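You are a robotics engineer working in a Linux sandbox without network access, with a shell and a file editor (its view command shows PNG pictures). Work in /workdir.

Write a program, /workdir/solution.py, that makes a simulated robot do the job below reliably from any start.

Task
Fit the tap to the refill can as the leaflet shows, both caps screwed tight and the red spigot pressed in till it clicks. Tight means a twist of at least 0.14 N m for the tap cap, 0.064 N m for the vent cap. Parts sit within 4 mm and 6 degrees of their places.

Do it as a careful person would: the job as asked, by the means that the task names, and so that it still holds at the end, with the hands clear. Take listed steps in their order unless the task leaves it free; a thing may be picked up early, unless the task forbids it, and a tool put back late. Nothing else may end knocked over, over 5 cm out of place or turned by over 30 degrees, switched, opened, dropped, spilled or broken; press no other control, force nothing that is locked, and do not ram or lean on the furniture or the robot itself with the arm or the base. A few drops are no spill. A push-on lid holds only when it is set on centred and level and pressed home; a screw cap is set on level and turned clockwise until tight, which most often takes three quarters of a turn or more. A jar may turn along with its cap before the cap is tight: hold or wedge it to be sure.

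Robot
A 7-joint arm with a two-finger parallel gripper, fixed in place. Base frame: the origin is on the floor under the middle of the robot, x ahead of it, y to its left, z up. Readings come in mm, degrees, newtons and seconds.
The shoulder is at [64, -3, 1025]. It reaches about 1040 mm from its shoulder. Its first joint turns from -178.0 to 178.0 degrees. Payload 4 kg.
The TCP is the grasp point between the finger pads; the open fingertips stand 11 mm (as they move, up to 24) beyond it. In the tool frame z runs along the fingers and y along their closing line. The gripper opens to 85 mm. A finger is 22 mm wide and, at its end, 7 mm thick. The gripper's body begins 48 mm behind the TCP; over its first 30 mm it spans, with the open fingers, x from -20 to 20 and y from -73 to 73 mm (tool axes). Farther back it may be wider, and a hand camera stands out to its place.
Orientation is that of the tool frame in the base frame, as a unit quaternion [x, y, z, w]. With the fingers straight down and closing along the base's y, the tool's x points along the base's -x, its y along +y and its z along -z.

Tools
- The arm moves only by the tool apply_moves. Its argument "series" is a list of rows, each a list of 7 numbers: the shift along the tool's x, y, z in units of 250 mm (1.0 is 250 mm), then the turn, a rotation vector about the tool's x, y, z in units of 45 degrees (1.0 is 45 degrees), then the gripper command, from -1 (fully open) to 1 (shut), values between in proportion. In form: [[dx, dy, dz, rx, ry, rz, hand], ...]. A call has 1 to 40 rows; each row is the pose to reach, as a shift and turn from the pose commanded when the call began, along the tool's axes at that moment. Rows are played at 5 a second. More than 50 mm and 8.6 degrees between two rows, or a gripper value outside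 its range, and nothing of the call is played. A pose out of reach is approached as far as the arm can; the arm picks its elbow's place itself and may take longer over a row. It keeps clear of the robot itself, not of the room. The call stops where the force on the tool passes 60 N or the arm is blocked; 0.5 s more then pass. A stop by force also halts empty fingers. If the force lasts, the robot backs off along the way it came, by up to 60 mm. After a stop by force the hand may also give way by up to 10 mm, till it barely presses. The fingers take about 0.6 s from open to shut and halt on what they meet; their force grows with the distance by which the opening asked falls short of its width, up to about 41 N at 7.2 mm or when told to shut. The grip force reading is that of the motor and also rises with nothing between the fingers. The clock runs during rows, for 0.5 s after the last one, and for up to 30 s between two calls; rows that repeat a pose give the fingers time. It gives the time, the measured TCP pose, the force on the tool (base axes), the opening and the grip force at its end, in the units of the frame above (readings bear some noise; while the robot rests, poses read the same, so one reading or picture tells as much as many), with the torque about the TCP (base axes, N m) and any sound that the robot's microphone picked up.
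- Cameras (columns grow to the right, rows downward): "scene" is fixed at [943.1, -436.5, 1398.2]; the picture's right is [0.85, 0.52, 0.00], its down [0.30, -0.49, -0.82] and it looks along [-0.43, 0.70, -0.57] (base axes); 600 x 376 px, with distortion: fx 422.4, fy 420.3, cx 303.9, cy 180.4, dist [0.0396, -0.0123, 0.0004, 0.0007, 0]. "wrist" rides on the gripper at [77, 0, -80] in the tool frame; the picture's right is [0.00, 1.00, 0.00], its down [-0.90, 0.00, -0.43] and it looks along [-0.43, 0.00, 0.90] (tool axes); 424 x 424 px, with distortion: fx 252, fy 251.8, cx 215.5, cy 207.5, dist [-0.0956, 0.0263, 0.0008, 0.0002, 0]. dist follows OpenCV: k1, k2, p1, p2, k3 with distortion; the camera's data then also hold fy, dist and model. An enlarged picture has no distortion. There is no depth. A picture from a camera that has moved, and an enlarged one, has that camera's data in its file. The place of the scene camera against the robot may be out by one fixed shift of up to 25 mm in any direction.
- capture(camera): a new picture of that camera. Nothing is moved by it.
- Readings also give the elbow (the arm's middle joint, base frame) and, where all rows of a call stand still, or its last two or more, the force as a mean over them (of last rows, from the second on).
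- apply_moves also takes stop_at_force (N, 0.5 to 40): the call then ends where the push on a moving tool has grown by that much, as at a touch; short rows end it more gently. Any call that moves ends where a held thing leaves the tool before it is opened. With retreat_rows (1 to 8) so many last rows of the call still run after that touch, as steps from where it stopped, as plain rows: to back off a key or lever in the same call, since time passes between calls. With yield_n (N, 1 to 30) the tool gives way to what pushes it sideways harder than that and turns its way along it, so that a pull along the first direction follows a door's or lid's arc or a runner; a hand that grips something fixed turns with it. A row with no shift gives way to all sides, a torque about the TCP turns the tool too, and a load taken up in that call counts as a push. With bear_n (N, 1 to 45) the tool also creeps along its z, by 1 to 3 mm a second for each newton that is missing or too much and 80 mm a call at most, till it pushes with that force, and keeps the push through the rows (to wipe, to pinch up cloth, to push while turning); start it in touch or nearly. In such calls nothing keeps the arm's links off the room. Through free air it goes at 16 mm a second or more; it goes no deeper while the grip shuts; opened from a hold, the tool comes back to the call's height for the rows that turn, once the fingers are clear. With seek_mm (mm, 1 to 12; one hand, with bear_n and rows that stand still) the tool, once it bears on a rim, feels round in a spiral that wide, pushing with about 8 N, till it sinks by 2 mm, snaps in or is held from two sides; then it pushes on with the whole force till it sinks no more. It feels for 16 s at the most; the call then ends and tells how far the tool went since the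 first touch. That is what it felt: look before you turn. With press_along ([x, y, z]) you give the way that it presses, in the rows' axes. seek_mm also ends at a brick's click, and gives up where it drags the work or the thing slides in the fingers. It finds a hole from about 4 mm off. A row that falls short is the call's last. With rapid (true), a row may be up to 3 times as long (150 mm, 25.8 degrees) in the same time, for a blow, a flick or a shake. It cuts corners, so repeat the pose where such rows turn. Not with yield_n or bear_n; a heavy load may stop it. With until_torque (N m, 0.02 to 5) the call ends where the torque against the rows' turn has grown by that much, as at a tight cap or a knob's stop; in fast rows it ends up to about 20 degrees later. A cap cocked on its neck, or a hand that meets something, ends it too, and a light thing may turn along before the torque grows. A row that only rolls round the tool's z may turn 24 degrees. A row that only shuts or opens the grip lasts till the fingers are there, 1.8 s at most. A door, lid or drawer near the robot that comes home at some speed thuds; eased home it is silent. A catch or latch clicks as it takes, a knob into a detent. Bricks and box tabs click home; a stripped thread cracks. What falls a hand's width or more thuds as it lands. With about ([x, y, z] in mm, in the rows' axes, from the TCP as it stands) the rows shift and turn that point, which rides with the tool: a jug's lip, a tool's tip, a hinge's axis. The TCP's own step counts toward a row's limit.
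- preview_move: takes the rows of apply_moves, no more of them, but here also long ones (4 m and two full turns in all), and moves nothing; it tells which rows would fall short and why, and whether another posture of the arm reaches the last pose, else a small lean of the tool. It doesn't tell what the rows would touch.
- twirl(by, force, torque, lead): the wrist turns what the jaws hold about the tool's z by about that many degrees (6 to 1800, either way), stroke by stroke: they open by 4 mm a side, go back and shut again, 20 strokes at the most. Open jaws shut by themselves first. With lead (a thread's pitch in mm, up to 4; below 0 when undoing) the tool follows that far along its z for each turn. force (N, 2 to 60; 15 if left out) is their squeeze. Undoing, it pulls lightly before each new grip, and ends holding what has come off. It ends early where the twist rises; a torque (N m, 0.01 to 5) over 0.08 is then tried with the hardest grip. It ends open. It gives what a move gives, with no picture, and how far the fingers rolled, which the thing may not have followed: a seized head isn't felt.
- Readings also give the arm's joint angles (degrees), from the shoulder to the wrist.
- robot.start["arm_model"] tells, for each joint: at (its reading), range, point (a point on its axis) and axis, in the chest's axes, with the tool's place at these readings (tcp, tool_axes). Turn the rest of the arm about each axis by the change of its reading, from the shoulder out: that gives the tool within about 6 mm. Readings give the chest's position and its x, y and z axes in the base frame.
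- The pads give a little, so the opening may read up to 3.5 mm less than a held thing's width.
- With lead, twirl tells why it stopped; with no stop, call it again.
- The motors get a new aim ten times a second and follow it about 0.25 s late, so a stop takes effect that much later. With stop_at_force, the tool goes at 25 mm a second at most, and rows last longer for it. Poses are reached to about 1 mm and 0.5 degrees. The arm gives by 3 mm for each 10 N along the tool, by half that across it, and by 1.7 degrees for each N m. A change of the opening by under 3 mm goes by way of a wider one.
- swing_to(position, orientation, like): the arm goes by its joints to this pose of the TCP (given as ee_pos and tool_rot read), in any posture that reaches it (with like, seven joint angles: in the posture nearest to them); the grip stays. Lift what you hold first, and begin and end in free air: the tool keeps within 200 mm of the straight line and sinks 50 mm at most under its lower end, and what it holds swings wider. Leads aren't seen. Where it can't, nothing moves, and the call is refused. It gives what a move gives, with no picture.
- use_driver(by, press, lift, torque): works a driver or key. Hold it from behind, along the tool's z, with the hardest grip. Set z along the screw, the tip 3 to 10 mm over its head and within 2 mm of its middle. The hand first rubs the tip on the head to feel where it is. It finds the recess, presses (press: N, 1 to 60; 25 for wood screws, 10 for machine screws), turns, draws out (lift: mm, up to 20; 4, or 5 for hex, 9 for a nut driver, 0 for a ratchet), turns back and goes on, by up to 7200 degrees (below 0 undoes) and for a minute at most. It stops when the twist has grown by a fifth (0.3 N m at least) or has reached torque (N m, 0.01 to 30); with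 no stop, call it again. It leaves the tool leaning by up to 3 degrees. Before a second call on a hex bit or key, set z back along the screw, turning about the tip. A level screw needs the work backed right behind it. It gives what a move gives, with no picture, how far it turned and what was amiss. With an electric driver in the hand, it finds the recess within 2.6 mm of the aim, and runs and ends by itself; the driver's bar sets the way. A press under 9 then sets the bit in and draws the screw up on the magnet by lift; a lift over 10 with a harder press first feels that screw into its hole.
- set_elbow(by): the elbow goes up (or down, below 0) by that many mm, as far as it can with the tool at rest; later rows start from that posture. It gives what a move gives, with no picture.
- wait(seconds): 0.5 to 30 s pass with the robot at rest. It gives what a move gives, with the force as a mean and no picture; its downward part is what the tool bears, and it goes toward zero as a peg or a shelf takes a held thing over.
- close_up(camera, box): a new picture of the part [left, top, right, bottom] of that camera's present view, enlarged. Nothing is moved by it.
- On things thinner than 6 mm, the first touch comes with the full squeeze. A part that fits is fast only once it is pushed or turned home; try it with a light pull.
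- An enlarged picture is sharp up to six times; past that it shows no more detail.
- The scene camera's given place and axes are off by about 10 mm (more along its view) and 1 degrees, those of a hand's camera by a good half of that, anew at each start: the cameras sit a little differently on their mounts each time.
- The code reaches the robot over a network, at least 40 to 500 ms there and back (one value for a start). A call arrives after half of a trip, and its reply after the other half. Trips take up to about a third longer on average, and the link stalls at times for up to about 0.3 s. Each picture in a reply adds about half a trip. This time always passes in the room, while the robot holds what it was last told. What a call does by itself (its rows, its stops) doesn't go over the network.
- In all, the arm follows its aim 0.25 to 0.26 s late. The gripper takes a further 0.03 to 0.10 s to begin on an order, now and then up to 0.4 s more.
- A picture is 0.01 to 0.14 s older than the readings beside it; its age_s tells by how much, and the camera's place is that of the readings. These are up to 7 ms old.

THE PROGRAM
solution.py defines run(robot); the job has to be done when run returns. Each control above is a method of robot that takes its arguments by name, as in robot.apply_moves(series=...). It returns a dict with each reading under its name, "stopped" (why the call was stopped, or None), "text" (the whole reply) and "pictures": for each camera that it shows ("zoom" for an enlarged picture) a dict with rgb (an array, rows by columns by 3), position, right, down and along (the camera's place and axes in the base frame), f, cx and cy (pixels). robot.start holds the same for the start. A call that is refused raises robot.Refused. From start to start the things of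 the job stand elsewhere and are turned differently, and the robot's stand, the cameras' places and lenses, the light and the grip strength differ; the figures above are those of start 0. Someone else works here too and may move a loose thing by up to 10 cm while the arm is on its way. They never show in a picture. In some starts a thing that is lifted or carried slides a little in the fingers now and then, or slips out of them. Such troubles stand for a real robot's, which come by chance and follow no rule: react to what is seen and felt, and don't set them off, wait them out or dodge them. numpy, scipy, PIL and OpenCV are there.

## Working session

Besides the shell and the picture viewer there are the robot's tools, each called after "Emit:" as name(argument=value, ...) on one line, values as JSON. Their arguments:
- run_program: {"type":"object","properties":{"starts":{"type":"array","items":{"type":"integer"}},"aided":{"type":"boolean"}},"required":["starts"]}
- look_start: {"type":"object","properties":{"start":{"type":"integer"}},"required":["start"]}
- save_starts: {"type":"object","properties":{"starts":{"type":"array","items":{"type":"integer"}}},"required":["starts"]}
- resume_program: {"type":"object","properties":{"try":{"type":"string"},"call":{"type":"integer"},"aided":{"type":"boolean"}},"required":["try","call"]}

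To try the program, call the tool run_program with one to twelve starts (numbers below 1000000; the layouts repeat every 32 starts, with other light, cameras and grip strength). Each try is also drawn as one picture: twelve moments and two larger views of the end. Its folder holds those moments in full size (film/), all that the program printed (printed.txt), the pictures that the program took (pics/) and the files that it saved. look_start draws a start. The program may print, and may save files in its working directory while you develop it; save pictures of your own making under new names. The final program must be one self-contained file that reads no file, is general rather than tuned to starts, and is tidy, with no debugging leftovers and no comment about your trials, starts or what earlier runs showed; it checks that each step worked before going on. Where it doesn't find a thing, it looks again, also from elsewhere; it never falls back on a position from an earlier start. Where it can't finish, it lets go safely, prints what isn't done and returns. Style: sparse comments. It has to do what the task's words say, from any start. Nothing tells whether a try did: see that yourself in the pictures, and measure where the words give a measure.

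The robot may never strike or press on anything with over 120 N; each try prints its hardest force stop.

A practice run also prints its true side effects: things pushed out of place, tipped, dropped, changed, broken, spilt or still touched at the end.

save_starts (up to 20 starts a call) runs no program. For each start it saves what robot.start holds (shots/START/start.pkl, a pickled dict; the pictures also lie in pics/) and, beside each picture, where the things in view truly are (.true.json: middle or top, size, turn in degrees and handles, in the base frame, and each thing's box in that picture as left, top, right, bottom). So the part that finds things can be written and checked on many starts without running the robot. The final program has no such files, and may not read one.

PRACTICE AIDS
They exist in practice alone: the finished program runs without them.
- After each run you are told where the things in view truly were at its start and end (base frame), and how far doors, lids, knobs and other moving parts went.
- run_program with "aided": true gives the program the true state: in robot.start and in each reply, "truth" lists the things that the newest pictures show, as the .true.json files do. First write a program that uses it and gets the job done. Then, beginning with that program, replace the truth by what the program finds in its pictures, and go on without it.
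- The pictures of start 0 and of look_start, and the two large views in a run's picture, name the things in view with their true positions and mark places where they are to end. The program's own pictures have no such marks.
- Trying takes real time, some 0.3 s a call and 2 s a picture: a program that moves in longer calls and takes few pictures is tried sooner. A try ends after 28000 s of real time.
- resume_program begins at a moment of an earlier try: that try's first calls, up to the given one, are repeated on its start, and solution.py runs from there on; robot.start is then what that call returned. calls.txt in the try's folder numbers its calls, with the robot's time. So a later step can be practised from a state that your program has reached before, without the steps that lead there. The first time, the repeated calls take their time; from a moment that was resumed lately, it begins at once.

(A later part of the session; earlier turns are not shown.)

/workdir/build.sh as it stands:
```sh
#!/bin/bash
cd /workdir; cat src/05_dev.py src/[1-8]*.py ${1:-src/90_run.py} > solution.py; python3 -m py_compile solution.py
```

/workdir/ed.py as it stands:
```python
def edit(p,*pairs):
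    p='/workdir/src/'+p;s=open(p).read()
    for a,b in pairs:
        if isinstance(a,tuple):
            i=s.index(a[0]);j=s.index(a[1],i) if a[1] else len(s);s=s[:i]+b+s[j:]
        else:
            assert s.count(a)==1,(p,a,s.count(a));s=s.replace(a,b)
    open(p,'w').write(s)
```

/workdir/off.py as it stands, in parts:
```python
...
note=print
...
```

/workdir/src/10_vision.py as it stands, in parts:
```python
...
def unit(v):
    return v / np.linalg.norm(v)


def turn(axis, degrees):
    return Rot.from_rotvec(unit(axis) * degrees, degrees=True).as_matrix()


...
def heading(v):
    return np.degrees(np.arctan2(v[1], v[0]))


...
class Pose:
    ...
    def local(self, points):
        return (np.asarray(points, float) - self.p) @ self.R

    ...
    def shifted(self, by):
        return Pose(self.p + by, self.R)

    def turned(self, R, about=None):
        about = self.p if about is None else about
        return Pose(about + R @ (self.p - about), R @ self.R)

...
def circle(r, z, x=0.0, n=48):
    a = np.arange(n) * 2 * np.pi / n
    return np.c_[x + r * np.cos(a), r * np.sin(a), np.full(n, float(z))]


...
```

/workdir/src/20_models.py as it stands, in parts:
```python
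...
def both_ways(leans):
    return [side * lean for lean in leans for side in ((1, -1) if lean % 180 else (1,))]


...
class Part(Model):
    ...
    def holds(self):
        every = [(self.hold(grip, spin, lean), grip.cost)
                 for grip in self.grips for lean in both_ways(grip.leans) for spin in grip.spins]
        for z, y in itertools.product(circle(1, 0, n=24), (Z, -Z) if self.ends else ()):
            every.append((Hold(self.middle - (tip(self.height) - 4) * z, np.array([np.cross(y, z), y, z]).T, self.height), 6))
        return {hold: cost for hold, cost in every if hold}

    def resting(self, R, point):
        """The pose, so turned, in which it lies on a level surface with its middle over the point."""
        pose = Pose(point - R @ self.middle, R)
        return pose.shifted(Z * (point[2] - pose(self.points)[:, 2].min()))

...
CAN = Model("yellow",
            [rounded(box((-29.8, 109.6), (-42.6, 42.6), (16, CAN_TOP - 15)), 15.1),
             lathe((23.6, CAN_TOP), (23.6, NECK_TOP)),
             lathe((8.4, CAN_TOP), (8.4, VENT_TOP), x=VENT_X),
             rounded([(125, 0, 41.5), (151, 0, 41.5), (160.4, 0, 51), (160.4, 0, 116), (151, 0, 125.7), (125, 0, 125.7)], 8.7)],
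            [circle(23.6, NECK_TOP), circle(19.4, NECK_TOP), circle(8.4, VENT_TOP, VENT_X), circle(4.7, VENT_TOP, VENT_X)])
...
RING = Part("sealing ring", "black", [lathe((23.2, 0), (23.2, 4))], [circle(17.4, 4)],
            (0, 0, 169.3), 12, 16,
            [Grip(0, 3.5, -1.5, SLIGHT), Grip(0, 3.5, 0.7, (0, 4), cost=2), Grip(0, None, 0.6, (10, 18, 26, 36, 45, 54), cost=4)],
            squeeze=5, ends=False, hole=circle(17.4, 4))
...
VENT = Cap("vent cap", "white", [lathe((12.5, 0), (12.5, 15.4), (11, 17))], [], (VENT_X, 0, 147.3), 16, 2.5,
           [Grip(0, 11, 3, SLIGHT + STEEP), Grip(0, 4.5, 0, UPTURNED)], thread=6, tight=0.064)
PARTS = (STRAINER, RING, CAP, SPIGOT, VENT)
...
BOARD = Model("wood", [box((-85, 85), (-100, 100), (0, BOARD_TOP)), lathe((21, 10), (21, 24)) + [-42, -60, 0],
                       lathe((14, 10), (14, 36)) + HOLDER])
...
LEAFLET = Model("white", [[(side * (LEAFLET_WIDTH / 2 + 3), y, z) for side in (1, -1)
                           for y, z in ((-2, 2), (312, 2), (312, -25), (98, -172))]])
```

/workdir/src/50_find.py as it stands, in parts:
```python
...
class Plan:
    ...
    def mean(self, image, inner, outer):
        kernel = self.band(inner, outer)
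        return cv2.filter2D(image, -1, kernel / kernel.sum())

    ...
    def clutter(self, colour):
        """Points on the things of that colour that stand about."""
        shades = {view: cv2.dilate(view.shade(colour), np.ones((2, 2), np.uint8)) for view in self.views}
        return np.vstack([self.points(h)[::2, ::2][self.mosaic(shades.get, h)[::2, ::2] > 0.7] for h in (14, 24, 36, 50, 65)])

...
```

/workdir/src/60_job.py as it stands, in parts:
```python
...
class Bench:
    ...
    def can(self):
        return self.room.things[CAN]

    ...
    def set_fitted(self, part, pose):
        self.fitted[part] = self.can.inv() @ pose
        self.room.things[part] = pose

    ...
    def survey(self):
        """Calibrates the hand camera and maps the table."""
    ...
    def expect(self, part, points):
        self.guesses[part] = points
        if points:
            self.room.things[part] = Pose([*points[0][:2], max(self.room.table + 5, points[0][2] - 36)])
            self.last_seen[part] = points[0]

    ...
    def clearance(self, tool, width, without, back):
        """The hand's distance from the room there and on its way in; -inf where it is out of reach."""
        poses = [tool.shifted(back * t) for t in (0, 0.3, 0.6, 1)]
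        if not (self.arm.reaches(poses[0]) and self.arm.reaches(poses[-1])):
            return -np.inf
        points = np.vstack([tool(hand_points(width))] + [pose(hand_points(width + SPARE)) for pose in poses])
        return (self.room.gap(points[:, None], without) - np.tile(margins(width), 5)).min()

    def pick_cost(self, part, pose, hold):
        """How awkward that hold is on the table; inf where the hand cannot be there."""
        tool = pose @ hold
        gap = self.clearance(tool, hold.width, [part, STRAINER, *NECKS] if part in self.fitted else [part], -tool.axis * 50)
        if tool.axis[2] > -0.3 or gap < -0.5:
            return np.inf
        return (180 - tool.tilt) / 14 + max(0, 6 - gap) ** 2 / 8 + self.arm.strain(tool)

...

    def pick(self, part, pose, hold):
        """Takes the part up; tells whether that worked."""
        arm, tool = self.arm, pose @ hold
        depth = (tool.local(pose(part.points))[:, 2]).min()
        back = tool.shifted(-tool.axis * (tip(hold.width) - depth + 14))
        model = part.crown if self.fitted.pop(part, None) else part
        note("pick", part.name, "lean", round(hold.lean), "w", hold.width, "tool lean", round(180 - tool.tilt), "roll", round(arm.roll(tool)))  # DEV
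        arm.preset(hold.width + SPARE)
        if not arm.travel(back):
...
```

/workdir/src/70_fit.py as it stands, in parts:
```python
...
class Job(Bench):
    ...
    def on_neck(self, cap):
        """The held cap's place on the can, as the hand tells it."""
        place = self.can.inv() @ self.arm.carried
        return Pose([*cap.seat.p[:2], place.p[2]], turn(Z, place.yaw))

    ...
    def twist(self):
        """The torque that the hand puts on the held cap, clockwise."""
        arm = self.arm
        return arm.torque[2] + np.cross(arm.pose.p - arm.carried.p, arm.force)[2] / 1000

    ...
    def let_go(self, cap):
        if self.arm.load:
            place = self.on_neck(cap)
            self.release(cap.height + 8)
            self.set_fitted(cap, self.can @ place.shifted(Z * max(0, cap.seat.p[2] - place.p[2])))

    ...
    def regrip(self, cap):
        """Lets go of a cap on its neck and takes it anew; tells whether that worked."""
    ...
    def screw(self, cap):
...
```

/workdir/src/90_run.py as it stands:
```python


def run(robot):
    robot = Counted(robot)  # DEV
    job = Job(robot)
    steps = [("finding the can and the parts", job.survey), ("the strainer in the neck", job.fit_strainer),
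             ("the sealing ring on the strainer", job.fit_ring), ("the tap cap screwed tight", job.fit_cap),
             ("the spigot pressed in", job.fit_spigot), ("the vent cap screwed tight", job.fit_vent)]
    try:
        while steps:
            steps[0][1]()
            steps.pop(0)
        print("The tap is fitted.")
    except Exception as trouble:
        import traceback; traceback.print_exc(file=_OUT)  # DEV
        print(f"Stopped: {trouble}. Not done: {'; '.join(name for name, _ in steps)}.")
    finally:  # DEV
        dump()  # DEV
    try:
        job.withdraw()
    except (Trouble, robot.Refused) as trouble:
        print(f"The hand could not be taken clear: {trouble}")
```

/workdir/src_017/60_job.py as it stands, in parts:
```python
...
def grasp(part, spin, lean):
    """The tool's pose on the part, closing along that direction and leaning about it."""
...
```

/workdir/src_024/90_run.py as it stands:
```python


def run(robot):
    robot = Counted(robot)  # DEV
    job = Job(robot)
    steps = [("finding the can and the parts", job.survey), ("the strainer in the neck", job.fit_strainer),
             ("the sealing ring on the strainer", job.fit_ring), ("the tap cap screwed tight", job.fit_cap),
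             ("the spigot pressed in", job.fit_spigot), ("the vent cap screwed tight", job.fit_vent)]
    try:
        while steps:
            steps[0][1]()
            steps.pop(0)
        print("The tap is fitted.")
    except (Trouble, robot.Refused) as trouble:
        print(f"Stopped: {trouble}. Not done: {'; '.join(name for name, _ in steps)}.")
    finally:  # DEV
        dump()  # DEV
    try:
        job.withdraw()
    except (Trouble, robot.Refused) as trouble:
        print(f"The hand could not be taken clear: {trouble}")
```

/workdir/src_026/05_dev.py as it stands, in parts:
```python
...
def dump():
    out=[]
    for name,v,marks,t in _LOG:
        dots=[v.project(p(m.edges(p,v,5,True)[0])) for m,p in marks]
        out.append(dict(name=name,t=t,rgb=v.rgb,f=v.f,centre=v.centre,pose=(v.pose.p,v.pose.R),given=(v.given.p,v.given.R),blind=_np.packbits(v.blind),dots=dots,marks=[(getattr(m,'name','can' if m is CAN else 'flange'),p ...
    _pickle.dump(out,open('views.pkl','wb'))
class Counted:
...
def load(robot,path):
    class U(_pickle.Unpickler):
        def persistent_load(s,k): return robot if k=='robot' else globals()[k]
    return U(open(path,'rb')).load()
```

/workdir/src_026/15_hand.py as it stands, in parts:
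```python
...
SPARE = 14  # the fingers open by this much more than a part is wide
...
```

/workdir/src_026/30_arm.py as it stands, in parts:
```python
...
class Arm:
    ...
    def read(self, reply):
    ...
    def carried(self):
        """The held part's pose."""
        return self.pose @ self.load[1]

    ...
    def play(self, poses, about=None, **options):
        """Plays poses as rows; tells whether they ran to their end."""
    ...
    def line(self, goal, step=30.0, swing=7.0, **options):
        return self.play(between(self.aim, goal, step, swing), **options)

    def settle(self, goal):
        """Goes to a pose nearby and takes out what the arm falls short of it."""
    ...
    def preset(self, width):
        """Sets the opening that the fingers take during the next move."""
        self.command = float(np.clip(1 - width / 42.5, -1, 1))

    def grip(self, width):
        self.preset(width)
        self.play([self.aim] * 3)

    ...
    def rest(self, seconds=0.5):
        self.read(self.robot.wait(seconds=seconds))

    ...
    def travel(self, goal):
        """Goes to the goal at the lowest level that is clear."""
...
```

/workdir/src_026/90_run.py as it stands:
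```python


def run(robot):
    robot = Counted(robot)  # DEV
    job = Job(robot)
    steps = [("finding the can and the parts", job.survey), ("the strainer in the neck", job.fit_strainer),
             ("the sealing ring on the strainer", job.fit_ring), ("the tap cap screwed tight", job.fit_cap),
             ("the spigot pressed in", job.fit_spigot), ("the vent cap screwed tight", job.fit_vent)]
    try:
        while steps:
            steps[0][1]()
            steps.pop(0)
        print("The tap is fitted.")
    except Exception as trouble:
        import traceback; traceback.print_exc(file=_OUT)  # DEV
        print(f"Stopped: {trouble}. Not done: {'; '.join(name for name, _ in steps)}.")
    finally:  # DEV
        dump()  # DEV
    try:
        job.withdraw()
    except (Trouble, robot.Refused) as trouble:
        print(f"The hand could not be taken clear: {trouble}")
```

```bash
cd /workdir && for s in 33 15 77; do cat runs/030_start$s/probe.txt | sed 's/hand //' | tr '\n' ';'; echo; done; python3 sm.py 30 | grep -o "^0[0-9_a-z]*\|TURNED [^|]*"
```

```text
tight (43.0, 58.0);regripped (43.0, 58.0) 20.4;-68 T -0.050 (46.0, 58.0);-66 T -0.054 (49.0, 58.0);-62 T -0.040 (52.0, 58.0);-59 T -0.046 (55.0, 58.0);-56 T -0.032 (58.0, 58.0);-54 T -0.030 (60.0, 58.0);-51 T -0.032 (64.0, 58.0);-47 T -0.024 (67.0, 58.0);-45 T -0.020 (69.0, 58.0);-42 T 0.000 (73.0, 58.0);-38 T -0.006 (76.0, 58.0);-35 T 0.008 (79.0, 58.0);-33 T -0.000 (82.0, 58.0);-29 T -0.014 (85.0, 58.0);
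tight (98.0, -136.0);regripped (98.0, -136.0) 21.0;121 T -0.043 (100.0, -136.0);124 T -0.022 (102.0, -136.0);127 T -0.022 (103.0, -136.0);130 T 0.001 (104.0, -136.0);134 T 0.045 (104.0, -136.0);136 T 0.006 (104.0, -136.0);139 T 0.052 (106.0, -136.0);143 T -0.016 (109.0, -136.0);145 T -0.016 (112.0, -136.0);148 T -0.016 (115.0, -136.0);151 T -0.003 (117.0, -136.0);154 T -0.018 (120.0, -136.0);157 T -0.020 (123.0, -136.0);160 T 0.002 (126.0, -136.0);
tight (-45.0, 17.0);regripped (-45.0, 16.0) 22.6;139 T -0.014 (-43.0, 16.0);142 T -0.042 (-40.0, 16.0);145 T -0.054 (-38.0, 16.0);148 T -0.035 (-35.0, 16.0);152 T -0.011 (-32.0, 16.0);154 T -0.026 (-30.0, 16.0);157 T -0.032 (-28.0, 16.0);160 T -0.018 (-25.0, 16.0);163 T 0.020 (-22.0, 16.0);166 T 0.018 (-20.0, 16.0);169 T 0.002 (-18.0, 16.0);172 T 0.026 (-15.0, 16.0);175 T 0.006 (-12.0, 16.0);178 T 0.012 (-9.0, 16.0);
030_start15
TURNED 450 T[0.2, 0.22, 0.13, 0.06, -0.09, 0.24, 0.2, 0.09, 0.14] regrips 2 
030_start33
TURNED 464 T[0.27, 0.21, 0.07, 0.06, 0.12, 0.2, 0.21, 0.15, 0.14] regrips 2 
030_start77
TURNED 468 T[0.21, 0.18, 0.12, 0.1, 0.04, 0.15, 0.24, 0.2, 0.16] regrips 2 
```

```bash
cd /workdir; cat > e18.py <<'E'
def run(robot):
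    LOG=open('probe.txt','w')
    job=Job(Counted(robot));arm=job.arm
    def true():
        tr={t['name']:t for t in job.robot.capture(camera='scene')['truth']}
        return tr.get('vent cap',{}).get('yaw',999)-tr['refill can']['yaw']
    def steps(by,n):
        for k in range(n):
            axis=arm.carried.p
            arm.play([arm.aim.turned(turn(Z,by*t),axis) for t in (.5,1)]);Ts=[job.twist()]
            for _ in range(3): arm.rest(0.5);Ts.append(job.twist())
            print('%.0f %.0f %.2f %.2f'%(job.on_neck(VENT).yaw,true(),Ts[0],np.mean(Ts[1:])),end=' | ',file=LOG,flush=True)
        print(file=LOG)
    try:
        job.survey();job.screw(VENT)
        print('tight',true(),file=LOG)
        job.regrip(VENT)
        print('regripped',true(),arm.reply['gripper_force'],file=LOG)
        steps(4,12)
        job.let_go(VENT);job.regrip(VENT)
        steps(-3,30)
        steps(3,14)
        job.let_go(VENT)
    finally: dump()
E
./build.sh e18.py
```

```text
(no output)
```

Emit:
run_program(starts=[33,73], aided=true)

```text
start 33: the program ran to its end; ended at 530 s after 419 calls; force stops 0; side effects: none; picture: runs/031_start33/film.png
truly, at the start (base frame, mm): refill can middle [482.0, 478.0, 823.0], turned 58.0 degrees; strainer cup middle [604.0, 383.0, 761.0], turned 1.0 degrees; sealing ring middle [667.0, 171.0, 764.0], turned -45.0 degrees; tap cap middle [574.0, 287.0, 765.0], turned -122.0 degrees; tap spigot middle [774.0, 122.0, 771.0], turned -16.0 degrees; vent cap middle [493.0, 306.0, 748.0], turned 108.0 degrees
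truly, at the end (base frame, mm): refill can middle [483.0, 477.0, 823.0], turned 58.0 degrees; strainer cup middle [604.0, 383.0, 761.0], turned 1.0 degrees; sealing ring middle [667.0, 171.0, 764.0], turned -45.0 degrees; tap cap middle [662.0, 317.0, 765.0], turned -121.0 degrees; tap spigot middle [774.0, 122.0, 771.0], turned -16.0 degrees; vent cap middle [499.0, 502.0, 896.0], turned 64.0 degrees; soap paste tub middle [232.0, 769.0, 750.0], turned -45.0 degrees; tap leaflet middle [887.0, 367.0, 873.0], turned -46.0 degrees; sample flask middle [169.0, 700.0, 750.0], turned -48.0 degrees; tap parts board middle [740.0, 184.0, 758.0], turned -45.0 degrees

start 73: the program ran to its end; ended at 526 s after 426 calls; force stops 0; side effects: none; picture: runs/031_start73/film.png
truly, at the start (base frame, mm): refill can middle [392.0, 498.0, 823.0], turned -32.0 degrees; strainer cup middle [712.0, 146.0, 761.0], turned 73.0 degrees; sealing ring middle [532.0, 238.0, 764.0], turned -45.0 degrees; tap cap middle [529.0, 389.0, 765.0], turned -64.0 degrees; tap spigot middle [636.0, 334.0, 771.0], turned 4.0 degrees; vent cap middle [493.0, 186.0, 748.0], turned -129.0 degrees; tap parts board middle [605.0, 251.0, 758.0], turned -45.0 degrees
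truly, at the end (base frame, mm): refill can middle [398.0, 507.0, 823.0], turned -52.0 degrees; strainer cup middle [712.0, 146.0, 761.0], turned 73.0 degrees; sealing ring middle [532.0, 238.0, 764.0], turned -45.0 degrees; tap cap middle [529.0, 389.0, 765.0], turned -64.0 degrees; tap spigot middle [636.0, 334.0, 771.0], turned 4.0 degrees; vent cap middle [417.0, 483.0, 896.0], turned -161.0 degrees; tap leaflet middle [724.0, 453.0, 873.0], turned -48.0 degrees; tap parts board middle [605.0, 251.0, 758.0], turned -45.0 degrees
```

```bash
cd /workdir && for s in 33 73; do cat runs/031_start$s/probe.txt; echo; done; python3 sm.py 31 | grep -o "^0[0-9_a-z]*\|TURNED [^|]*"
```

```text
tight -26.0
regripped -26.0 20.5
-84 -22 -0.10 -0.08 | -80 -18 -0.13 -0.09 | -76 -14 -0.11 -0.10 | -72 -10 -0.10 -0.08 | -67 -6 -0.09 -0.04 | -64 -1 -0.01 -0.03 | -60 3 -0.02 -0.04 | -56 7 -0.03 -0.01 | -52 11 -0.03 -0.00 | -48 15 -0.03 -0.00 | -44 19 -0.00 -0.03 | -40 23 -0.00 -0.03 | 
-40 20 0.02 -0.01 | -43 17 0.00 -0.00 | -46 14 -0.02 0.01 | -49 11 -0.00 -0.02 | -53 8 0.03 -0.00 | -55 5 -0.00 0.00 | -58 2 0.01 0.01 | -61 -1 0.04 0.02 | -64 -4 -0.00 0.02 | -67 -7 0.05 0.05 | -70 -10 0.04 0.05 | -73 -12 0.06 0.04 | -76 -15 0.09 0.05 | -79 -18 0.08 0.04 | -82 -21 0.08 0.07 | -85 -24 0.05 0.03 | -88 -26 0.09 0.10 | -91 -26 0.10 0.05 | -94 -26 0.19 -0.01 | -97 -26 0.11 0.13 | -100 -26 0.15 0.10 | -103 -26 0.11 0.06 | -106 -26 0.05 0.05 | -109 -26 -0.06 -0.04 | -112 -26 0.05 -0.02 | -115 -26 0.07 -0.08 | -119 -26 0.16 -0.01 | -121 -26 0.18 0.06 | -124 -26 0.24 0.08 | -127 -26 0.14 0.11 | 
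-124 -26 -0.08 0.08 | -121 -26 -0.02 0.05 | -118 -24 -0.12 0.01 | -115 -22 -0.09 -0.01 | -112 -20 -0.04 0.01 | -110 -17 -0.04 -0.03 | -107 -14 -0.07 -0.02 | -104 -12 -0.06 -0.03 | -101 -9 -0.06 -0.03 | -98 -6 -0.05 -0.02 | -94 -3 -0.01 -0.01 | -91 0 -0.05 -0.01 | -88 3 -0.01 0.00 | -86 6 0.01 -0.02 | 

tight 208.0
regripped 208.0 40.6
-69 212 -0.11 -0.12 | -65 216 -0.09 -0.11 | -61 -140 -0.08 -0.10 | -57 -136 -0.08 -0.08 | -53 -132 -0.07 -0.08 | -48 -128 0.00 -0.03 | -45 -124 -0.02 -0.02 | -41 -120 -0.04 -0.01 | -36 -116 -0.03 0.00 | -32 -112 -0.02 -0.02 | -29 -108 0.00 -0.00 | -24 -104 -0.01 -0.02 | 
-28 -107 0.04 0.00 | -31 -110 0.02 -0.03 | -34 -113 -0.01 0.01 | -37 -116 -0.00 0.02 | -40 -117 -0.03 -0.02 | -43 -117 0.01 -0.02 | -46 -119 0.01 -0.01 | -49 -122 0.00 -0.00 | -52 -124 0.02 0.01 | -55 -127 0.02 0.02 | -57 -130 0.02 0.06 | -61 -133 0.02 0.04 | -64 -136 0.07 0.05 | -66 -139 0.07 0.05 | -70 218 0.11 -0.00 | -73 215 0.09 0.11 | -76 213 0.07 0.13 | -79 209 0.09 0.07 | -82 208 0.31 0.12 | -84 208 0.35 0.17 | -87 208 0.32 0.24 | -90 208 0.36 0.22 | -93 208 0.43 0.23 | -97 208 0.38 0.17 | -100 208 0.48 0.19 | -102 208 0.47 0.20 | -105 208 0.39 0.13 | -109 208 0.27 0.07 | -112 208 0.33 0.01 | -115 209 0.27 -0.02 | 
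-112 211 -0.10 -0.05 | -109 214 -0.07 -0.02 | -106 217 -0.07 -0.01 | -103 221 -0.03 -0.03 | -100 222 -0.05 -0.03 | -97 226 -0.09 -0.04 | -94 229 -0.06 -0.01 | -91 232 -0.04 -0.05 | -88 -125 -0.00 -0.02 | -85 -122 -0.01 0.01 | -82 -119 0.02 -0.02 | -79 -116 -0.06 -0.00 | -76 -113 -0.01 -0.02 | -73 -109 -0.01 -0.01 | 

031_start33
TURNED 447 T[0.16, 0.16, 0.09, 0.05, 0.16, 0.27, 0.2, 0.06, 0.04, 0.03, 0.12] regrips 2 
031_start73
TURNED 462 T[0.02, 0.42, 0.45, 0.32, 0.31, 0.16, 0.19, 0.44, 0.24] regrips 2 
```

```bash
cd /workdir; python3 - <<'E'
exec(open('ed.py').read())
edit('60_job.py',('''    def pick(self, part, pose, hold):''','''    def choose_drag(self, part, pose):
        """For a part that has no proper hold: any pinch where the hand fits, and a shift into the open; or None."""
        points, middle = pose(part.points), pose(part.middle)
        rim, low = points[::8] + 2 * Z, points[:, 2].min()
        ways = []
        for shift in np.vstack([circle(r, 0, n=16) for r in (40, 75, 110)]):
            gaps = self.room.gap(rim + shift * np.linspace(0.2, 1, 5)[:, None, None], [part], table=False)
            if gaps.min() > 0 and len(self.spots) and np.linalg.norm((self.spots - middle - shift)[:, :2], axis=1).min() < 35:
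                ways.append((np.linalg.norm(shift) / 8 - self.room.gap(rim + shift + 15 * Z, [part], table=False), shift))
        best = np.inf, None
        for spin, lean in itertools.product(range(0, 360, 15), both_ways((0, 12, 24, 36, 48, 60))):
            y = turn(Z, spin) @ X
            across = (points - middle) @ y
            hold = grasp(middle[2], min(low + 3, middle[2] - 1), np.ptp(across), spin, lean)
            tool = hold.shifted(middle * [1, 1, 0] + y * (across.min() + across.max()) / 2)
            gap = self.clearance(tool, hold.width, [part], -tool.axis * 50)
            for cost, shift in sorted(ways, key=lambda pair: pair[0]) if gap > -0.5 else ():
                cost += hold.width / 2 + abs(lean) / 5 - 3 * min(gap, 6)
                if cost < best[0] and all(self.clearance(tool.shifted(shift * t), hold.width, [part], -tool.axis * 50) > -0.5
                                          for t in (0.3, 0.6, 1)):
                    best = cost, (tool, hold.width, shift)
        return best[1]

    def drag(self, part, pose, tool, width, shift):
        arm, back = self.arm, -tool.axis * 50
        note("drag", part.name, width, round(180 - tool.tilt), shift)  # DEV
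        arm.preset(width + SPARE)
        if not arm.travel(tool.shifted(back)):
            return
        arm.settle(tool.shifted(back))
        if arm.line(tool, step=8, stop_at_force=4):
            arm.grip(0)
            if arm.holds():
                arm.line(tool.shifted(shift + Z), step=5, stop_at_force=6)
                self.expect(part, [pose(part.middle) + arm.pose.p - tool.p])
            arm.grip(width + SPARE)
        arm.line(arm.aim.shifted(back), step=15)

    def pick(self, part, pose, hold):'''))
E
cat > t30.py <<'E'
exec(open('/workdir/off.py').read())
import time,sys
trace=lambda a:None;note=lambda *a:None
rng=np.random.default_rng(int(sys.argv[1]));cases=[]
for st in range(int(sys.argv[1])%2,16,2):
    job=load(None,f'/tmp/job{st}.pkl');arm=job.arm;room=job.room
    for i,part in enumerate(PARTS):
        room.things.pop(part,None)
        for k in range(4):
            for _ in range(200):
                c=job.can((40,0,0))+turn(Z,rng.uniform(0,360))@[rng.uniform(60,220),0,0]
                R=turn(Z,rng.uniform(0,360))@turn(Y,0 if part is RING else rng.choice([0,part.lying_tilt,part.lying_tilt,180]))@turn(Z,rng.uniform(0,360))
                c[2]=room.table
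                if BOARD in room.things and BOARD.solids[0].gap(room.things[BOARD].local(c+5*Z))<0: c[2]+=10
                pose=part.resting(R,c);pts=pose(part.points)
                if room.gap(pts+[0,0,.1],table=False)>0 and job.edge@[*c[:2],1]<45: break
            else: continue
            if not part.period: pose=Pose(pose.p,turn(Z,heading(pose.axis))@turn(Y,pose.tilt))
            ok=any(job.pick_cost(part,pose,h)<np.inf for h in part.holds if (pose.R@h.axis)[2]<-0.3)
            cases.append((st,i,pose.p,pose.R,ok))
        job.set_fitted(part,job.can@part.seat)
pickle.dump(cases,open(f'/tmp/cases{sys.argv[1]}.pkl','wb'));print(len(cases),sum(c[-1] for c in cases))
E
python3 t30.py 0 & python3 t30.py 1; wait
cat > t31.py <<'E'
exec(open('/workdir/off.py').read())
import time,sys
trace=lambda a:None;note=lambda *a:None
n=[0,0]
for st,i,p,R,ok in pickle.load(open(f'/tmp/cases{sys.argv[1]}.pkl','rb')):
    if ok: continue
    job=load(None,f'/tmp/job{st}.pkl');room=job.room;part=PARTS[i];pose=Pose(p,R)
    for q in PARTS[:i]: job.set_fitted(q,job.can@q.seat)
    room.things[part]=pose;t=time.time();d=job.choose_drag(part,pose);pts=pose(part.points);n[bool(d)]+=1
    g={getattr(m,'name',{CAN:'can',BOARD:'board',LEAFLET:'leaf'}.get(m))[:4]:round(min(s.gap(room.things[m].local(pts)).min() for s in m.solids[(m is BOARD):])) for m in room.things if m is not part and m not in job.fitted}
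    far=(p-job.can((40,0,0)))[:2]@unit((job.can((40,0,0))-job.arm.shoulder)[:2])
    print(st,part.name[:4],'t%.0f r%.0f far%.0f'%(pose.tilt,np.linalg.norm((p-job.arm.shoulder)[:2]),far),' '.join(f'{k}{v}' for k,v in g.items() if v<70),'clut%.0f'%(room.clutter.query(pts)[0].min() if room.clutter else 99),'DRAG %.0f'%np.linalg.norm(d[2]) if d else '-',end=' | ')
print(n)
E
python3 t31.py 0 > /tmp/a.txt & python3 t31.py 1 > /tmp/b.txt; wait; cat /tmp/a.txt /tmp/b.txt
```

```text
160 121
160 133
0 stra t180 r738 far114 can59 leaf8 clut447 - | 0 seal t0 r506 far-108 can0 clut271 - | 0 vent t90 r761 far144 leaf50 clut498 - | 2 stra t0 r755 far85 can34 clut210 - | 2 stra t180 r722 far55 can3 leaf30 clut408 - | 2 seal t0 r827 far162 leaf34 clut445 - | 2 seal t0 r748 far85 can14 leaf53 clut395 - | 2 seal t0 r778 far108 can52 clut220 - | 2 tap  t90 r590 far-82 can37 spig12 clut425 DRAG 40 | 2 spig t0 r757 far88 can42 leaf18 clut445 - | 2 spig t76 r805 far146 can54 clut393 - | 2 vent t90 r800 far140  clut391 - | 4 stra t80 r771 far100 can55 leaf69 clut342 DRAG 110 | 4 seal t0 r665 far1 can29 tap 1 clut306 - | 4 tap  t90 r620 far-50 can33 clut16 - | 4 tap  t0 r719 far67 can2 clut121 - | 4 spig t76 r811 far161 can58 clut232 - | 4 spig t76 r776 far125 can39 clut191 - | 4 spig t0 r765 far102 can45 clut335 DRAG 75 | 4 vent t90 r763 far91 leaf61 clut375 DRAG 40 | 4 vent t90 r703 far47 can30 clut100 - | 4 vent t90 r675 far18 can15 clut83 - | 6 seal t0 r697 far58 can10 clut281 - | 6 spig t76 r784 far149 can30 leaf14 clut393 - | 6 spig t76 r755 far117 can31 leaf4 clut431 - | 8 stra t80 r820 far118 leaf12 clut450 - | 8 seal t0 r871 far177 can66 clut313 - | 8 tap  t90 r711 far10 can8 clut156 DRAG 110 | 8 spig t76 r756 far59 can6 clut358 - | 8 spig t76 r874 far182 can49 clut364 - | 8 vent t180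 r580 far-113 can9 clut318 - | 8 vent t0 r790 far98 can7 clut339 - | 10 seal t0 r575 far77 can10 tap 35 clut311 - | 10 seal t0 r452 far-52 can0 spig37 clut432 - | 10 vent t90 r569 far70 can7 clut314 - | 12 spig t76 r620 far98 can11 clut265 - | 14 tap  t0 r634 far65 can28 leaf34 spig46 clut444 DRAG 40 | 14 spig t76 r729 far168 leaf41 clut410 - | 14 spig t76 r708 far155 can25 clut351 - | [33, 6]
1 stra t80 r748 far129 can28 leaf46 clut427 - | 1 seal t0 r617 far-28 tap 1 vent69 clut333 - | 1 spig t180 r732 far120 can7 clut365 - | 3 stra t180 r380 far-80 can1 clut325 - | 3 vent t0 r382 far-77 can7 clut279 - | 3 vent t180 r498 far27 can14 clut384 - | 5 stra t80 r617 far118 can7 clut277 DRAG 75 | 5 spig t76 r668 far163 can49 leaf31 clut397 - | 5 vent t90 r568 far69 can1 clut278 - | 7 stra t80 r885 far182  clut407 - | 7 stra t180 r875 far173 can67 clut396 - | 7 seal t0 r716 far9 can0 leaf14 clut416 - | 7 tap  t180 r879 far176 can61 clut384 - | 7 spig t76 r597 far-109 can2 clut410 DRAG 110 | 9 stra t80 r755 far155 can55 leaf55 clut365 - | 9 seal t0 r621 far2 can37 leaf49 tap 1 clut416 - | 9 tap  t180 r701 far103 can16 clut301 - | 9 spig t0 r722 far123 can48 leaf50 clut386 - | 9 vent t180 r523 far-76 can5 clut372 - | 11 stra t80 r717 far85 can8 clut199 - | 11 stra t80 r828 far199 can67 clut320 - | 11 spig t0 r768 far139 can7 clut337 - | 11 spig t76 r783 far151 can25 clut372 - | 11 vent t90 r773 far134 can61 leaf58 clut415 - | 11 vent t0 r843 far215  clut342 - | 13 vent t90 r533 far99 can1 leaf53 clut411 - | 15 tap  t90 r495 far-144 can6 clut411 DRAG 110 | [24, 3]
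```

```bash
cd /workdir && python3 - <<'E'
exec(open('ed.py').read())
edit('60_job.py',(('    def choose_drag','    def pick(self, part, pose, hold):'),''))
E
cp -r src src_031; ./build.sh
```

```text
(no output)
```

Emit:
run_program(starts=[64,65,66,67,68,69,72,74,78,79,71,104])

```text
start 64: the program ran to its end; ended at 1465 s after 405 calls; force stops 0; side effects: none; picture: runs/032_start64/film.png
truly, at the start (base frame, mm): refill can middle [499.0, 398.0, 823.0], turned -178.0 degrees; strainer cup middle [645.0, 232.0, 761.0], turned 80.0 degrees; sealing ring middle [663.0, 31.0, 764.0], turned -49.0 degrees; tap cap middle [661.0, -78.0, 767.0], turned 17.0 degrees; tap spigot middle [551.0, 185.0, 761.0], turned -62.0 degrees; vent cap middle [741.0, -23.0, 758.0], turned -158.0 degrees; soap bar middle [103.0, 499.0, 751.0], turned -41.0 degrees; sample flask middle [169.0, 559.0, 750.0], turned -48.0 degrees
truly, at the end (base frame, mm): refill can middle [499.0, 403.0, 823.0], turned 179.0 degrees; tap cap middle [561.0, 402.0, 918.0], turned -91.0 degrees; tap spigot middle [564.0, 402.0, 941.0], turned -32.0 degrees; vent cap middle [469.0, 404.0, 896.0], turned 173.0 degrees; soap bar middle [103.0, 499.0, 751.0], turned -41.0 degrees; sample flask middle [169.0, 559.0, 750.0], turned -48.0 degrees
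The tap is fitted.

start 65: the simulator could not run this start; take another

start 66: the simulator could not run this start; take another

start 67: the program ran to its end; ended at 1316 s after 397 calls; force stops 0; side effects: none; picture: runs/032_start67/film.png
truly, at the start (base frame, mm): refill can middle [328.0, 371.0, 823.0], turned -36.0 degrees; strainer cup middle [483.0, 273.0, 761.0], turned 74.0 degrees; sealing ring middle [568.0, 75.0, 764.0], turned -39.0 degrees; tap cap middle [498.0, 169.0, 765.0], turned 138.0 degrees; tap spigot middle [681.0, -23.0, 761.0], turned -165.0 degrees; vent cap middle [483.0, 437.0, 748.0], turned -51.0 degrees; soap bar middle [-4.0, 534.0, 751.0], turned -41.0 degrees; sample flask middle [63.0, 594.0, 750.0], turned -48.0 degrees; soap paste tub middle [126.0, 663.0, 750.0], turned -45.0 degrees
truly, at the end (base frame, mm): refill can middle [325.0, 372.0, 823.0], turned -48.0 degrees; tap cap middle [280.0, 417.0, 918.0], turned -27.0 degrees; tap spigot middle [282.0, 420.0, 941.0], turned -27.0 degrees; vent cap middle [345.0, 350.0, 896.0], turned -177.0 degrees; soap bar middle [-4.0, 534.0, 751.0], turned -41.0 degrees; sample flask middle [63.0, 594.0, 750.0], turned -48.0 degrees; soap paste tub middle [126.0, 663.0, 750.0], turned -45.0 degrees
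The tap is fitted.

start 68: the program ran to its end; ended at 1234 s after 380 calls; force stops 0; side effects: none; picture: runs/032_start68/film.png
truly, at the start (base frame, mm): refill can middle [424.0, 563.0, 823.0], turned 22.0 degrees; strainer cup middle [548.0, 264.0, 761.0], turned -89.0 degrees; sealing ring middle [674.0, 153.0, 764.0], turned -41.0 degrees; tap cap middle [508.0, 439.0, 765.0], turned -24.0 degrees; tap spigot middle [620.0, 356.0, 761.0], turned -133.0 degrees; vent cap middle [650.0, 284.0, 748.0], turned -95.0 degrees
truly, at the end (base frame, mm): refill can middle [422.0, 563.0, 823.0], turned 16.0 degrees; tap cap middle [361.0, 542.0, 918.0], turned 20.0 degrees; tap spigot middle [360.0, 545.0, 941.0], turned -160.0 degrees; vent cap middle [451.0, 572.0, 896.0], turned -93.0 degrees
The tap is fitted.

start 69: the program ran to its end; ended at 869 s after 176 calls; force stops 0; side effects: ct strainer on the floor; picture: runs/032_start69/film.png
truly, at the start (base frame, mm): refill can middle [455.0, 333.0, 823.0], turned -3.0 degrees; strainer cup middle [743.0, -71.0, 761.0], turned -134.0 degrees; sealing ring middle [623.0, 55.0, 764.0], turned -45.0 degrees; tap cap middle [839.0, 50.0, 769.0], turned 62.0 degrees; tap spigot middle [641.0, 206.0, 761.0], turned -179.0 degrees; vent cap middle [578.0, 241.0, 748.0], turned -1.0 degrees
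truly, at the end (base frame, mm): refill can middle [455.0, 333.0, 823.0], turned -3.0 degrees; strainer cup middle [390.0, -739.0, 21.0], turned -168.0 degrees; sealing ring middle [623.0, 55.0, 764.0], turned -45.0 degrees; tap cap middle [839.0, 50.0, 769.0], turned 62.0 degrees; tap spigot middle [641.0, 206.0, 761.0], turned -179.0 degrees; vent cap middle [578.0, 241.0, 748.0], turned -1.0 degrees
Stopped: the strainer was not found. Not done: the strainer in the neck; the sealing ring on the strainer; the tap cap screwed tight; the spigot pressed in; the vent cap screwed tight.

start 72: the simulator could not run this start; take another

start 74: the simulator could not run this start; take another

start 78: the simulator could not run this start; take another

start 79: the program ran to its end; ended at 1673 s after 538 calls; force stops 0; side effects: none; picture: runs/032_start79/film.png
truly, at the start (base frame, mm): refill can middle [625.0, 244.0, 823.0], turned -136.0 degrees; strainer cup middle [801.0, 55.0, 771.0], turned -24.0 degrees; sealing ring middle [687.0, 105.0, 764.0], turned -43.0 degrees; tap cap middle [730.0, 171.0, 775.0], turned -45.0 degrees; tap spigot middle [777.0, -40.0, 761.0], turned 51.0 degrees; vent cap middle [668.0, 28.0, 748.0], turned 158.0 degrees
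truly, at the end (base frame, mm): refill can middle [636.0, 252.0, 823.0], turned -143.0 degrees; tap cap middle [686.0, 294.0, 918.0], turned -138.0 degrees; tap spigot middle [688.0, 291.0, 941.0], turned 43.0 degrees; vent cap middle [612.0, 234.0, 896.0], turned 91.0 degrees
The tap is fitted.

start 71: the program did not end by itself; ended at 64 s after 25 calls; force stops 0; side effects: none; picture: runs/032_start71/film.png
truly, at the start (base frame, mm): refill can middle [513.0, 503.0, 823.0], turned -124.0 degrees; strainer cup middle [485.0, 306.0, 761.0], turned 148.0 degrees; sealing ring middle [638.0, 192.0, 764.0], turned -48.0 degrees; tap cap middle [656.0, 371.0, 765.0], turned -85.0 degrees; tap spigot middle [707.0, 144.0, 771.0], turned -23.0 degrees; vent cap middle [750.0, 69.0, 748.0], turned -54.0 degrees
truly, at the end (base frame, mm): refill can middle [513.0, 503.0, 823.0], turned -124.0 degrees; strainer cup middle [485.0, 306.0, 761.0], turned 148.0 degrees; sealing ring middle [638.0, 192.0, 764.0], turned -48.0 degrees; tap cap middle [656.0, 371.0, 765.0], turned -85.0 degrees; tap spigot middle [707.0, 144.0, 771.0], turned -23.0 degrees; vent cap middle [750.0, 69.0, 748.0], turned -54.0 degrees; tap leaflet middle [849.0, 411.0, 873.0], turned -45.0 degrees; tap parts board middle [711.0, 201.0, 758.0], turned -48.0 degrees

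start 104: the program ran to its end; ended at 1334 s after 424 calls; force stops 0; side effects: none; picture: runs/032_start104/film.png
truly, at the start (base frame, mm): refill can middle [474.0, 531.0, 823.0], turned -88.0 degrees; strainer cup middle [545.0, 330.0, 761.0], turned 31.0 degrees; sealing ring middle [627.0, 207.0, 764.0], turned -52.0 degrees; tap cap middle [633.0, 397.0, 765.0], turned 138.0 degrees; tap spigot middle [725.0, 137.0, 771.0], turned -48.0 degrees; vent cap middle [773.0, 59.0, 748.0], turned -171.0 degrees
truly, at the end (base frame, mm): refill can middle [472.0, 533.0, 823.0], turned -91.0 degrees; tap cap middle [469.0, 597.0, 918.0], turned -80.0 degrees; tap spigot middle [472.0, 598.0, 941.0], turned 100.0 degrees; vent cap middle [471.0, 503.0, 896.0], turned 150.0 degrees
The tap is fitted.
```

```bash
cd /workdir; python3 sm.py 32 | sed 's/\[[0-9]*\] \[line, lower\] row 4: {heard: snap} | //; s/\[[0-9]*\]centred [0-9.]* | //g' | cut -c1-1300
```

```text
032_start104 [1327] The tap is fitted. 
   [136]pick strainer 14/14 | [223]ex stra 0.4,-0.4,131.5 t0 | [243]pick sealing 14/13 | [300]lowered [ 0.57 -0.12 -0.87] 0.8 [-0.1 0.6 3.1] True | [322]ex seal -0.0,-0.1,169.1 t1 | [365]put down [69 | [413]pick tap 45/45 | [481]target [0. 0. 0.] 0.0 0.0 0.86 | [504]NOWAY | [522]target [0. 0. 0.] 0.0 0.0 0.85 | TURNED 739 T[0.26, 0.07, 0.01, 0.22, 0.56, 0.44] regrips 8 | [903]ex tap -0.2,0.0,152.5 t0 y10 | [927]pick spigot 21/22 | [1002]lowered [ 0.14 0.47 -5.03] 0.6 [0.5 1.6 0.7] True | [1037]ex spig 0.1,0.2,179.7 t0 y-170 | [1075]pick vent 7/7 | TURNED 457 T[0.37, 0.27, 0.18, 0.24, 0.4, 0.41, 0.39, 0.22, 0.2] regrips 4 | [1327]ex vent 94.8,0.6,147.4 t0 
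032_start64 [1451] The tap is fitted. 
   [234]ex stra 0.5,-1.2,130.7 t0 | [272]ex stra -0.5,0.4,130.8 t1 | [328]in hand [-0.35 0.86 -1.84] [-6.44 -1.03 -4.19] 0.97 0.91 0.96 46.4 | [364]lowered [ 0.58 -0.49 7.32] 0.5 [-0.5 -0.5 -0.1] False | [388]ex seal -1.6,0.1,167.8 t1 | [411]rec tap tilt 3.0 sup 0.58 ov 0.9 | [455]hover [-1.05 -1.11 0. ] 0.39 0.9 | [473]rec tap tilt 2.4 sup 0.57 ov 0.88 | [511]hover [-0.4 -0.09 0. ] 0.41 0.91 | [534]rec tap tilt 3.3 sup 0.6 ov 0.9 | [575]hover [-1.05 -1.13 0. ] 0.39 0.9 | [594]rec tap tilt 16.1 sup 0.88 ov 0.93 | [645]rec tap tilt 15.9 sup 0.91 ov 0.94 | [695]rec tap tilt 10.1 sup 0.66 ov 0.87 | [695]pick tap 0/10 | TURNED 756 T[0.49, 0.57] regrips 3 | [999]ex tap -0.2,-0.1,152.2 t0 y-32 | [1075]lowered [ 0.52 -0.48 -5.42] 0.8 [ 0.8 -0.3 -0.6] True | [1101]ex spig -0.7,0.1,179.8 t1 y-31 | [1370]target [-0.2 -0.29 0. ] 359.95 0.88 0.94 | TURNED 453 T[0.32, 0.34, 0.2, 0.2, 0.07, 0.36, 0.32, 0.35, 0.29] regrips 5 | [1451]ex vent 94.8,-0.2,146.5 t2 
032_start65 [33]  
    
032_start66 [29]  
    
032_start67 [1310] The tap is fitted. 
   [166]hover [ 0.27 -1.41 0. ] 0.02 0.0 | [189]rec strainer tilt 92.4 sup 0.19 ov 0.29 | [306]ex stra -0.5,-0.4,130.0 t1 | [375] [follow, carry] row 23: the held thing left the tool | [473]travel 12 -5.5 [496.34 288.89 779.73] 49 | [550]ex seal 0.6,0.4,167.9 t0 | TURNED 737 T[0.01, 0.03, -0.09, 0.0, 0.34, 0.75] regrips 3 | [867]can [276.36 411.4 740.73] -41.06 sup [0.59, 0.94, 0.63] | [889]ex tap -0.8,0.2,151.9 t0 y22 | [982]lowered [-0.72 1.03 13.42] 0.5 [0.4 0.3 1.4] False | [988] [press, deliver] row 6: it sank and bears again, or is held from two sides{the tool went since the first to | [988]seek [ -2.87 -1.01 182.9 ]  | [991]lowered [2.36 0.42 4.53] 0.9 [-2. -1. 0.7] False | [1014]ex spig -1.8,-0.0,179.9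 t1 y-159 | [1056]pick vent 7/5 | [1260]target [0.84 1.84 0. ] -2.08 0.98 0.9 | [1264]target [5.26 6.9 0. ] -4.35 0.98 0.9 | TURNED 453 T[0.4, 0.27, 0.43, 0.3, 0.15, 0.21, 0.46, 0.48] regrips 4 | [1310]ex vent 95.1,-0.3,148.2 t0 
032_start68 [1221] The tap is fitted. 
   [224]ex stra 0.8,1.1,131.9 t1 | [310]lowered [0.98 0.14 0.03] 0.3 [0.1 0. 3.5] True | [330]ex seal 0.5,1.8,169.5 t1 | [369]ex seal 0.3,-0.1,169.6 t1 | TURNED 750 T[0.17, 0.25, 0.84] regrips 2 | [664]ex tap -0.1,-0.0,153.0 t0 y4 | [732]lowered [ 0.4 -0.06 -4.36] 1.2 [-0.6 1.2 0.4] True | [761]ex spig -0.7,1.1,179.7 t2 y4 | [829]pick vent 7/9 | [1173]target [-2.91 3.87 0. ] -3.1 0.87 0.78 | TURNED 469 T[0.44, 0.49, 0.3, 0.14, 0.16, 0.37, 0.32, 0.25, 0.32] regrips 7 | [1221]ex vent 94.8,-0.1,148.2 t1 
032_start69 [852] Stopped: the strainer was not found. Not done: the strainer in the neck; the sealing ring on the strainer; the tap cap screwed tight; the spigot pressed in; the vent cap screwed tight. 
   [174] [follow, travel] {heard: thud} | [213]rec strainer tilt 108.8 sup 0.14 ov 0.62 | [248]rec strainer tilt 70.8 sup 0.26 ov 0.41 | [281]rec strainer tilt 36.4 sup 0.4 ov 0.62 | [350]rec strainer tilt 39.5 sup 0.69 ov 0.87 | [383]rec strainer tilt 93.4 sup 0.4 ov 0.72 | [417]rec strainer tilt 55.9 sup 0.17 ov 0.56 | [464]rec strainer tilt 3.3 sup 0.16 ov 0.61 | [548]rec strainer tilt 90.7 sup 0.18 ov 0.3 | [587]rec strainer tilt 82.9 sup 0.19 ov 0.58 | [696]rec strainer tilt 101.3 sup 0.16 ov 0.61 | [736]rec strainer tilt 113.3 sup 0.2 ov 0.6 | [821]rec strainer tilt 118.4 sup 0.22 ov 0.63 | [852]rec strainer tilt 91.4 sup 0.27 ov 0.28 
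032_start71 [60]  
   [20] [follow, travel] {out of reach, approached as far as the arm can: row 2 (row 2: joint 1 at its end (1 is at | [21] [follow, travel] {out of reach, approached as far as the arm can: row 2 (row 2: joint 1 at its end (1 is at 
032_start72 [31]  
    
032_start74 [36]  
   [20] [follow, travel] {out of reach, approached as far as the arm can: row 4 (row 4: joint 1 at its end (1 is at | [21] [follow, travel] {out of reach, approached as far as the arm can: row 2 (row 2: joint 1 at its end (1 is at 
032_start78 [36]  
    
032_start79 [1673] The tap is fitted. 
   [130]pick strainer 14/14 | [189]lowered [ 0.86 -0.94 8.71] 0.2 [-1.3 0.4 0.4] False | [214]ex stra -1.5,1.6,138.5 t9 | [214]pick strainer 7/3 | [223]hover [ 1.12 -1.79 0. ] 0.73 0.95 | [230] [grip, pick] row 3: the held thing left the tool | [254]pick strainer 7/7 | [328]ex stra -0.8,0.5,131.3 t2 | [350]pick sealing 7/1 | [373]in hand [-0.87 -1.62 -0.79] [ 7.46 -7.71 6.43] 0.85 0.82 0.95 45.2 | [416]in hand [ 0.32 -0.02 -0.53] [-0.16 -0.04 6.79] 0.96 0.85 0.97 45.2 | [426]lowered [ 0.95 -0.36 4.53] 1.1 [0.5 0.1 1. ] False | [445]ex seal 0.2,-0.1,169.9 t3 | [498]ex seal -1.5,0.2,168.9 t0 | [518]rec tap tilt 0.4 sup 0.67 ov 0.94 | [518]pick tap 36/36 | [619] [press, deliver] {the tool went since the first touch: [4.4, -2.8, -0.1]} | [619]seek [ -2.2 6.6 163.48] [-0 | [644]target [ 3.25 -2.94 0. ] -1.38 0.72 0.51 | [665]can [677.01 288.88 739.1 ] -138.02 sup [0.6, 0.88, 0.29] | [705]can [677.23 288.94 738.49] -137.51 sup [0.7, 0.88, 0.41] | [775]ex tap 1.2,-0.2,162.8 t0 y-38 | [835]check [-0.68 0.14 0. ] 0.67 | [857]can [679.16 290.34 738.77] -137.9 sup [0.57, 0.85, 0.57] | [882]ex tap -0.4,0.3,160.0 t0 y-178 | [898]check [-0.62 0.06 0. ] 0.76 | TURNED 752 T[0.46, 0.56] regrips 7 | [1099]can [685.76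 292.56 738.3 ] -139.61 sup [0.69, 0.84, 0.32] | [1134]can [685.71 292.61 738.21] 
```

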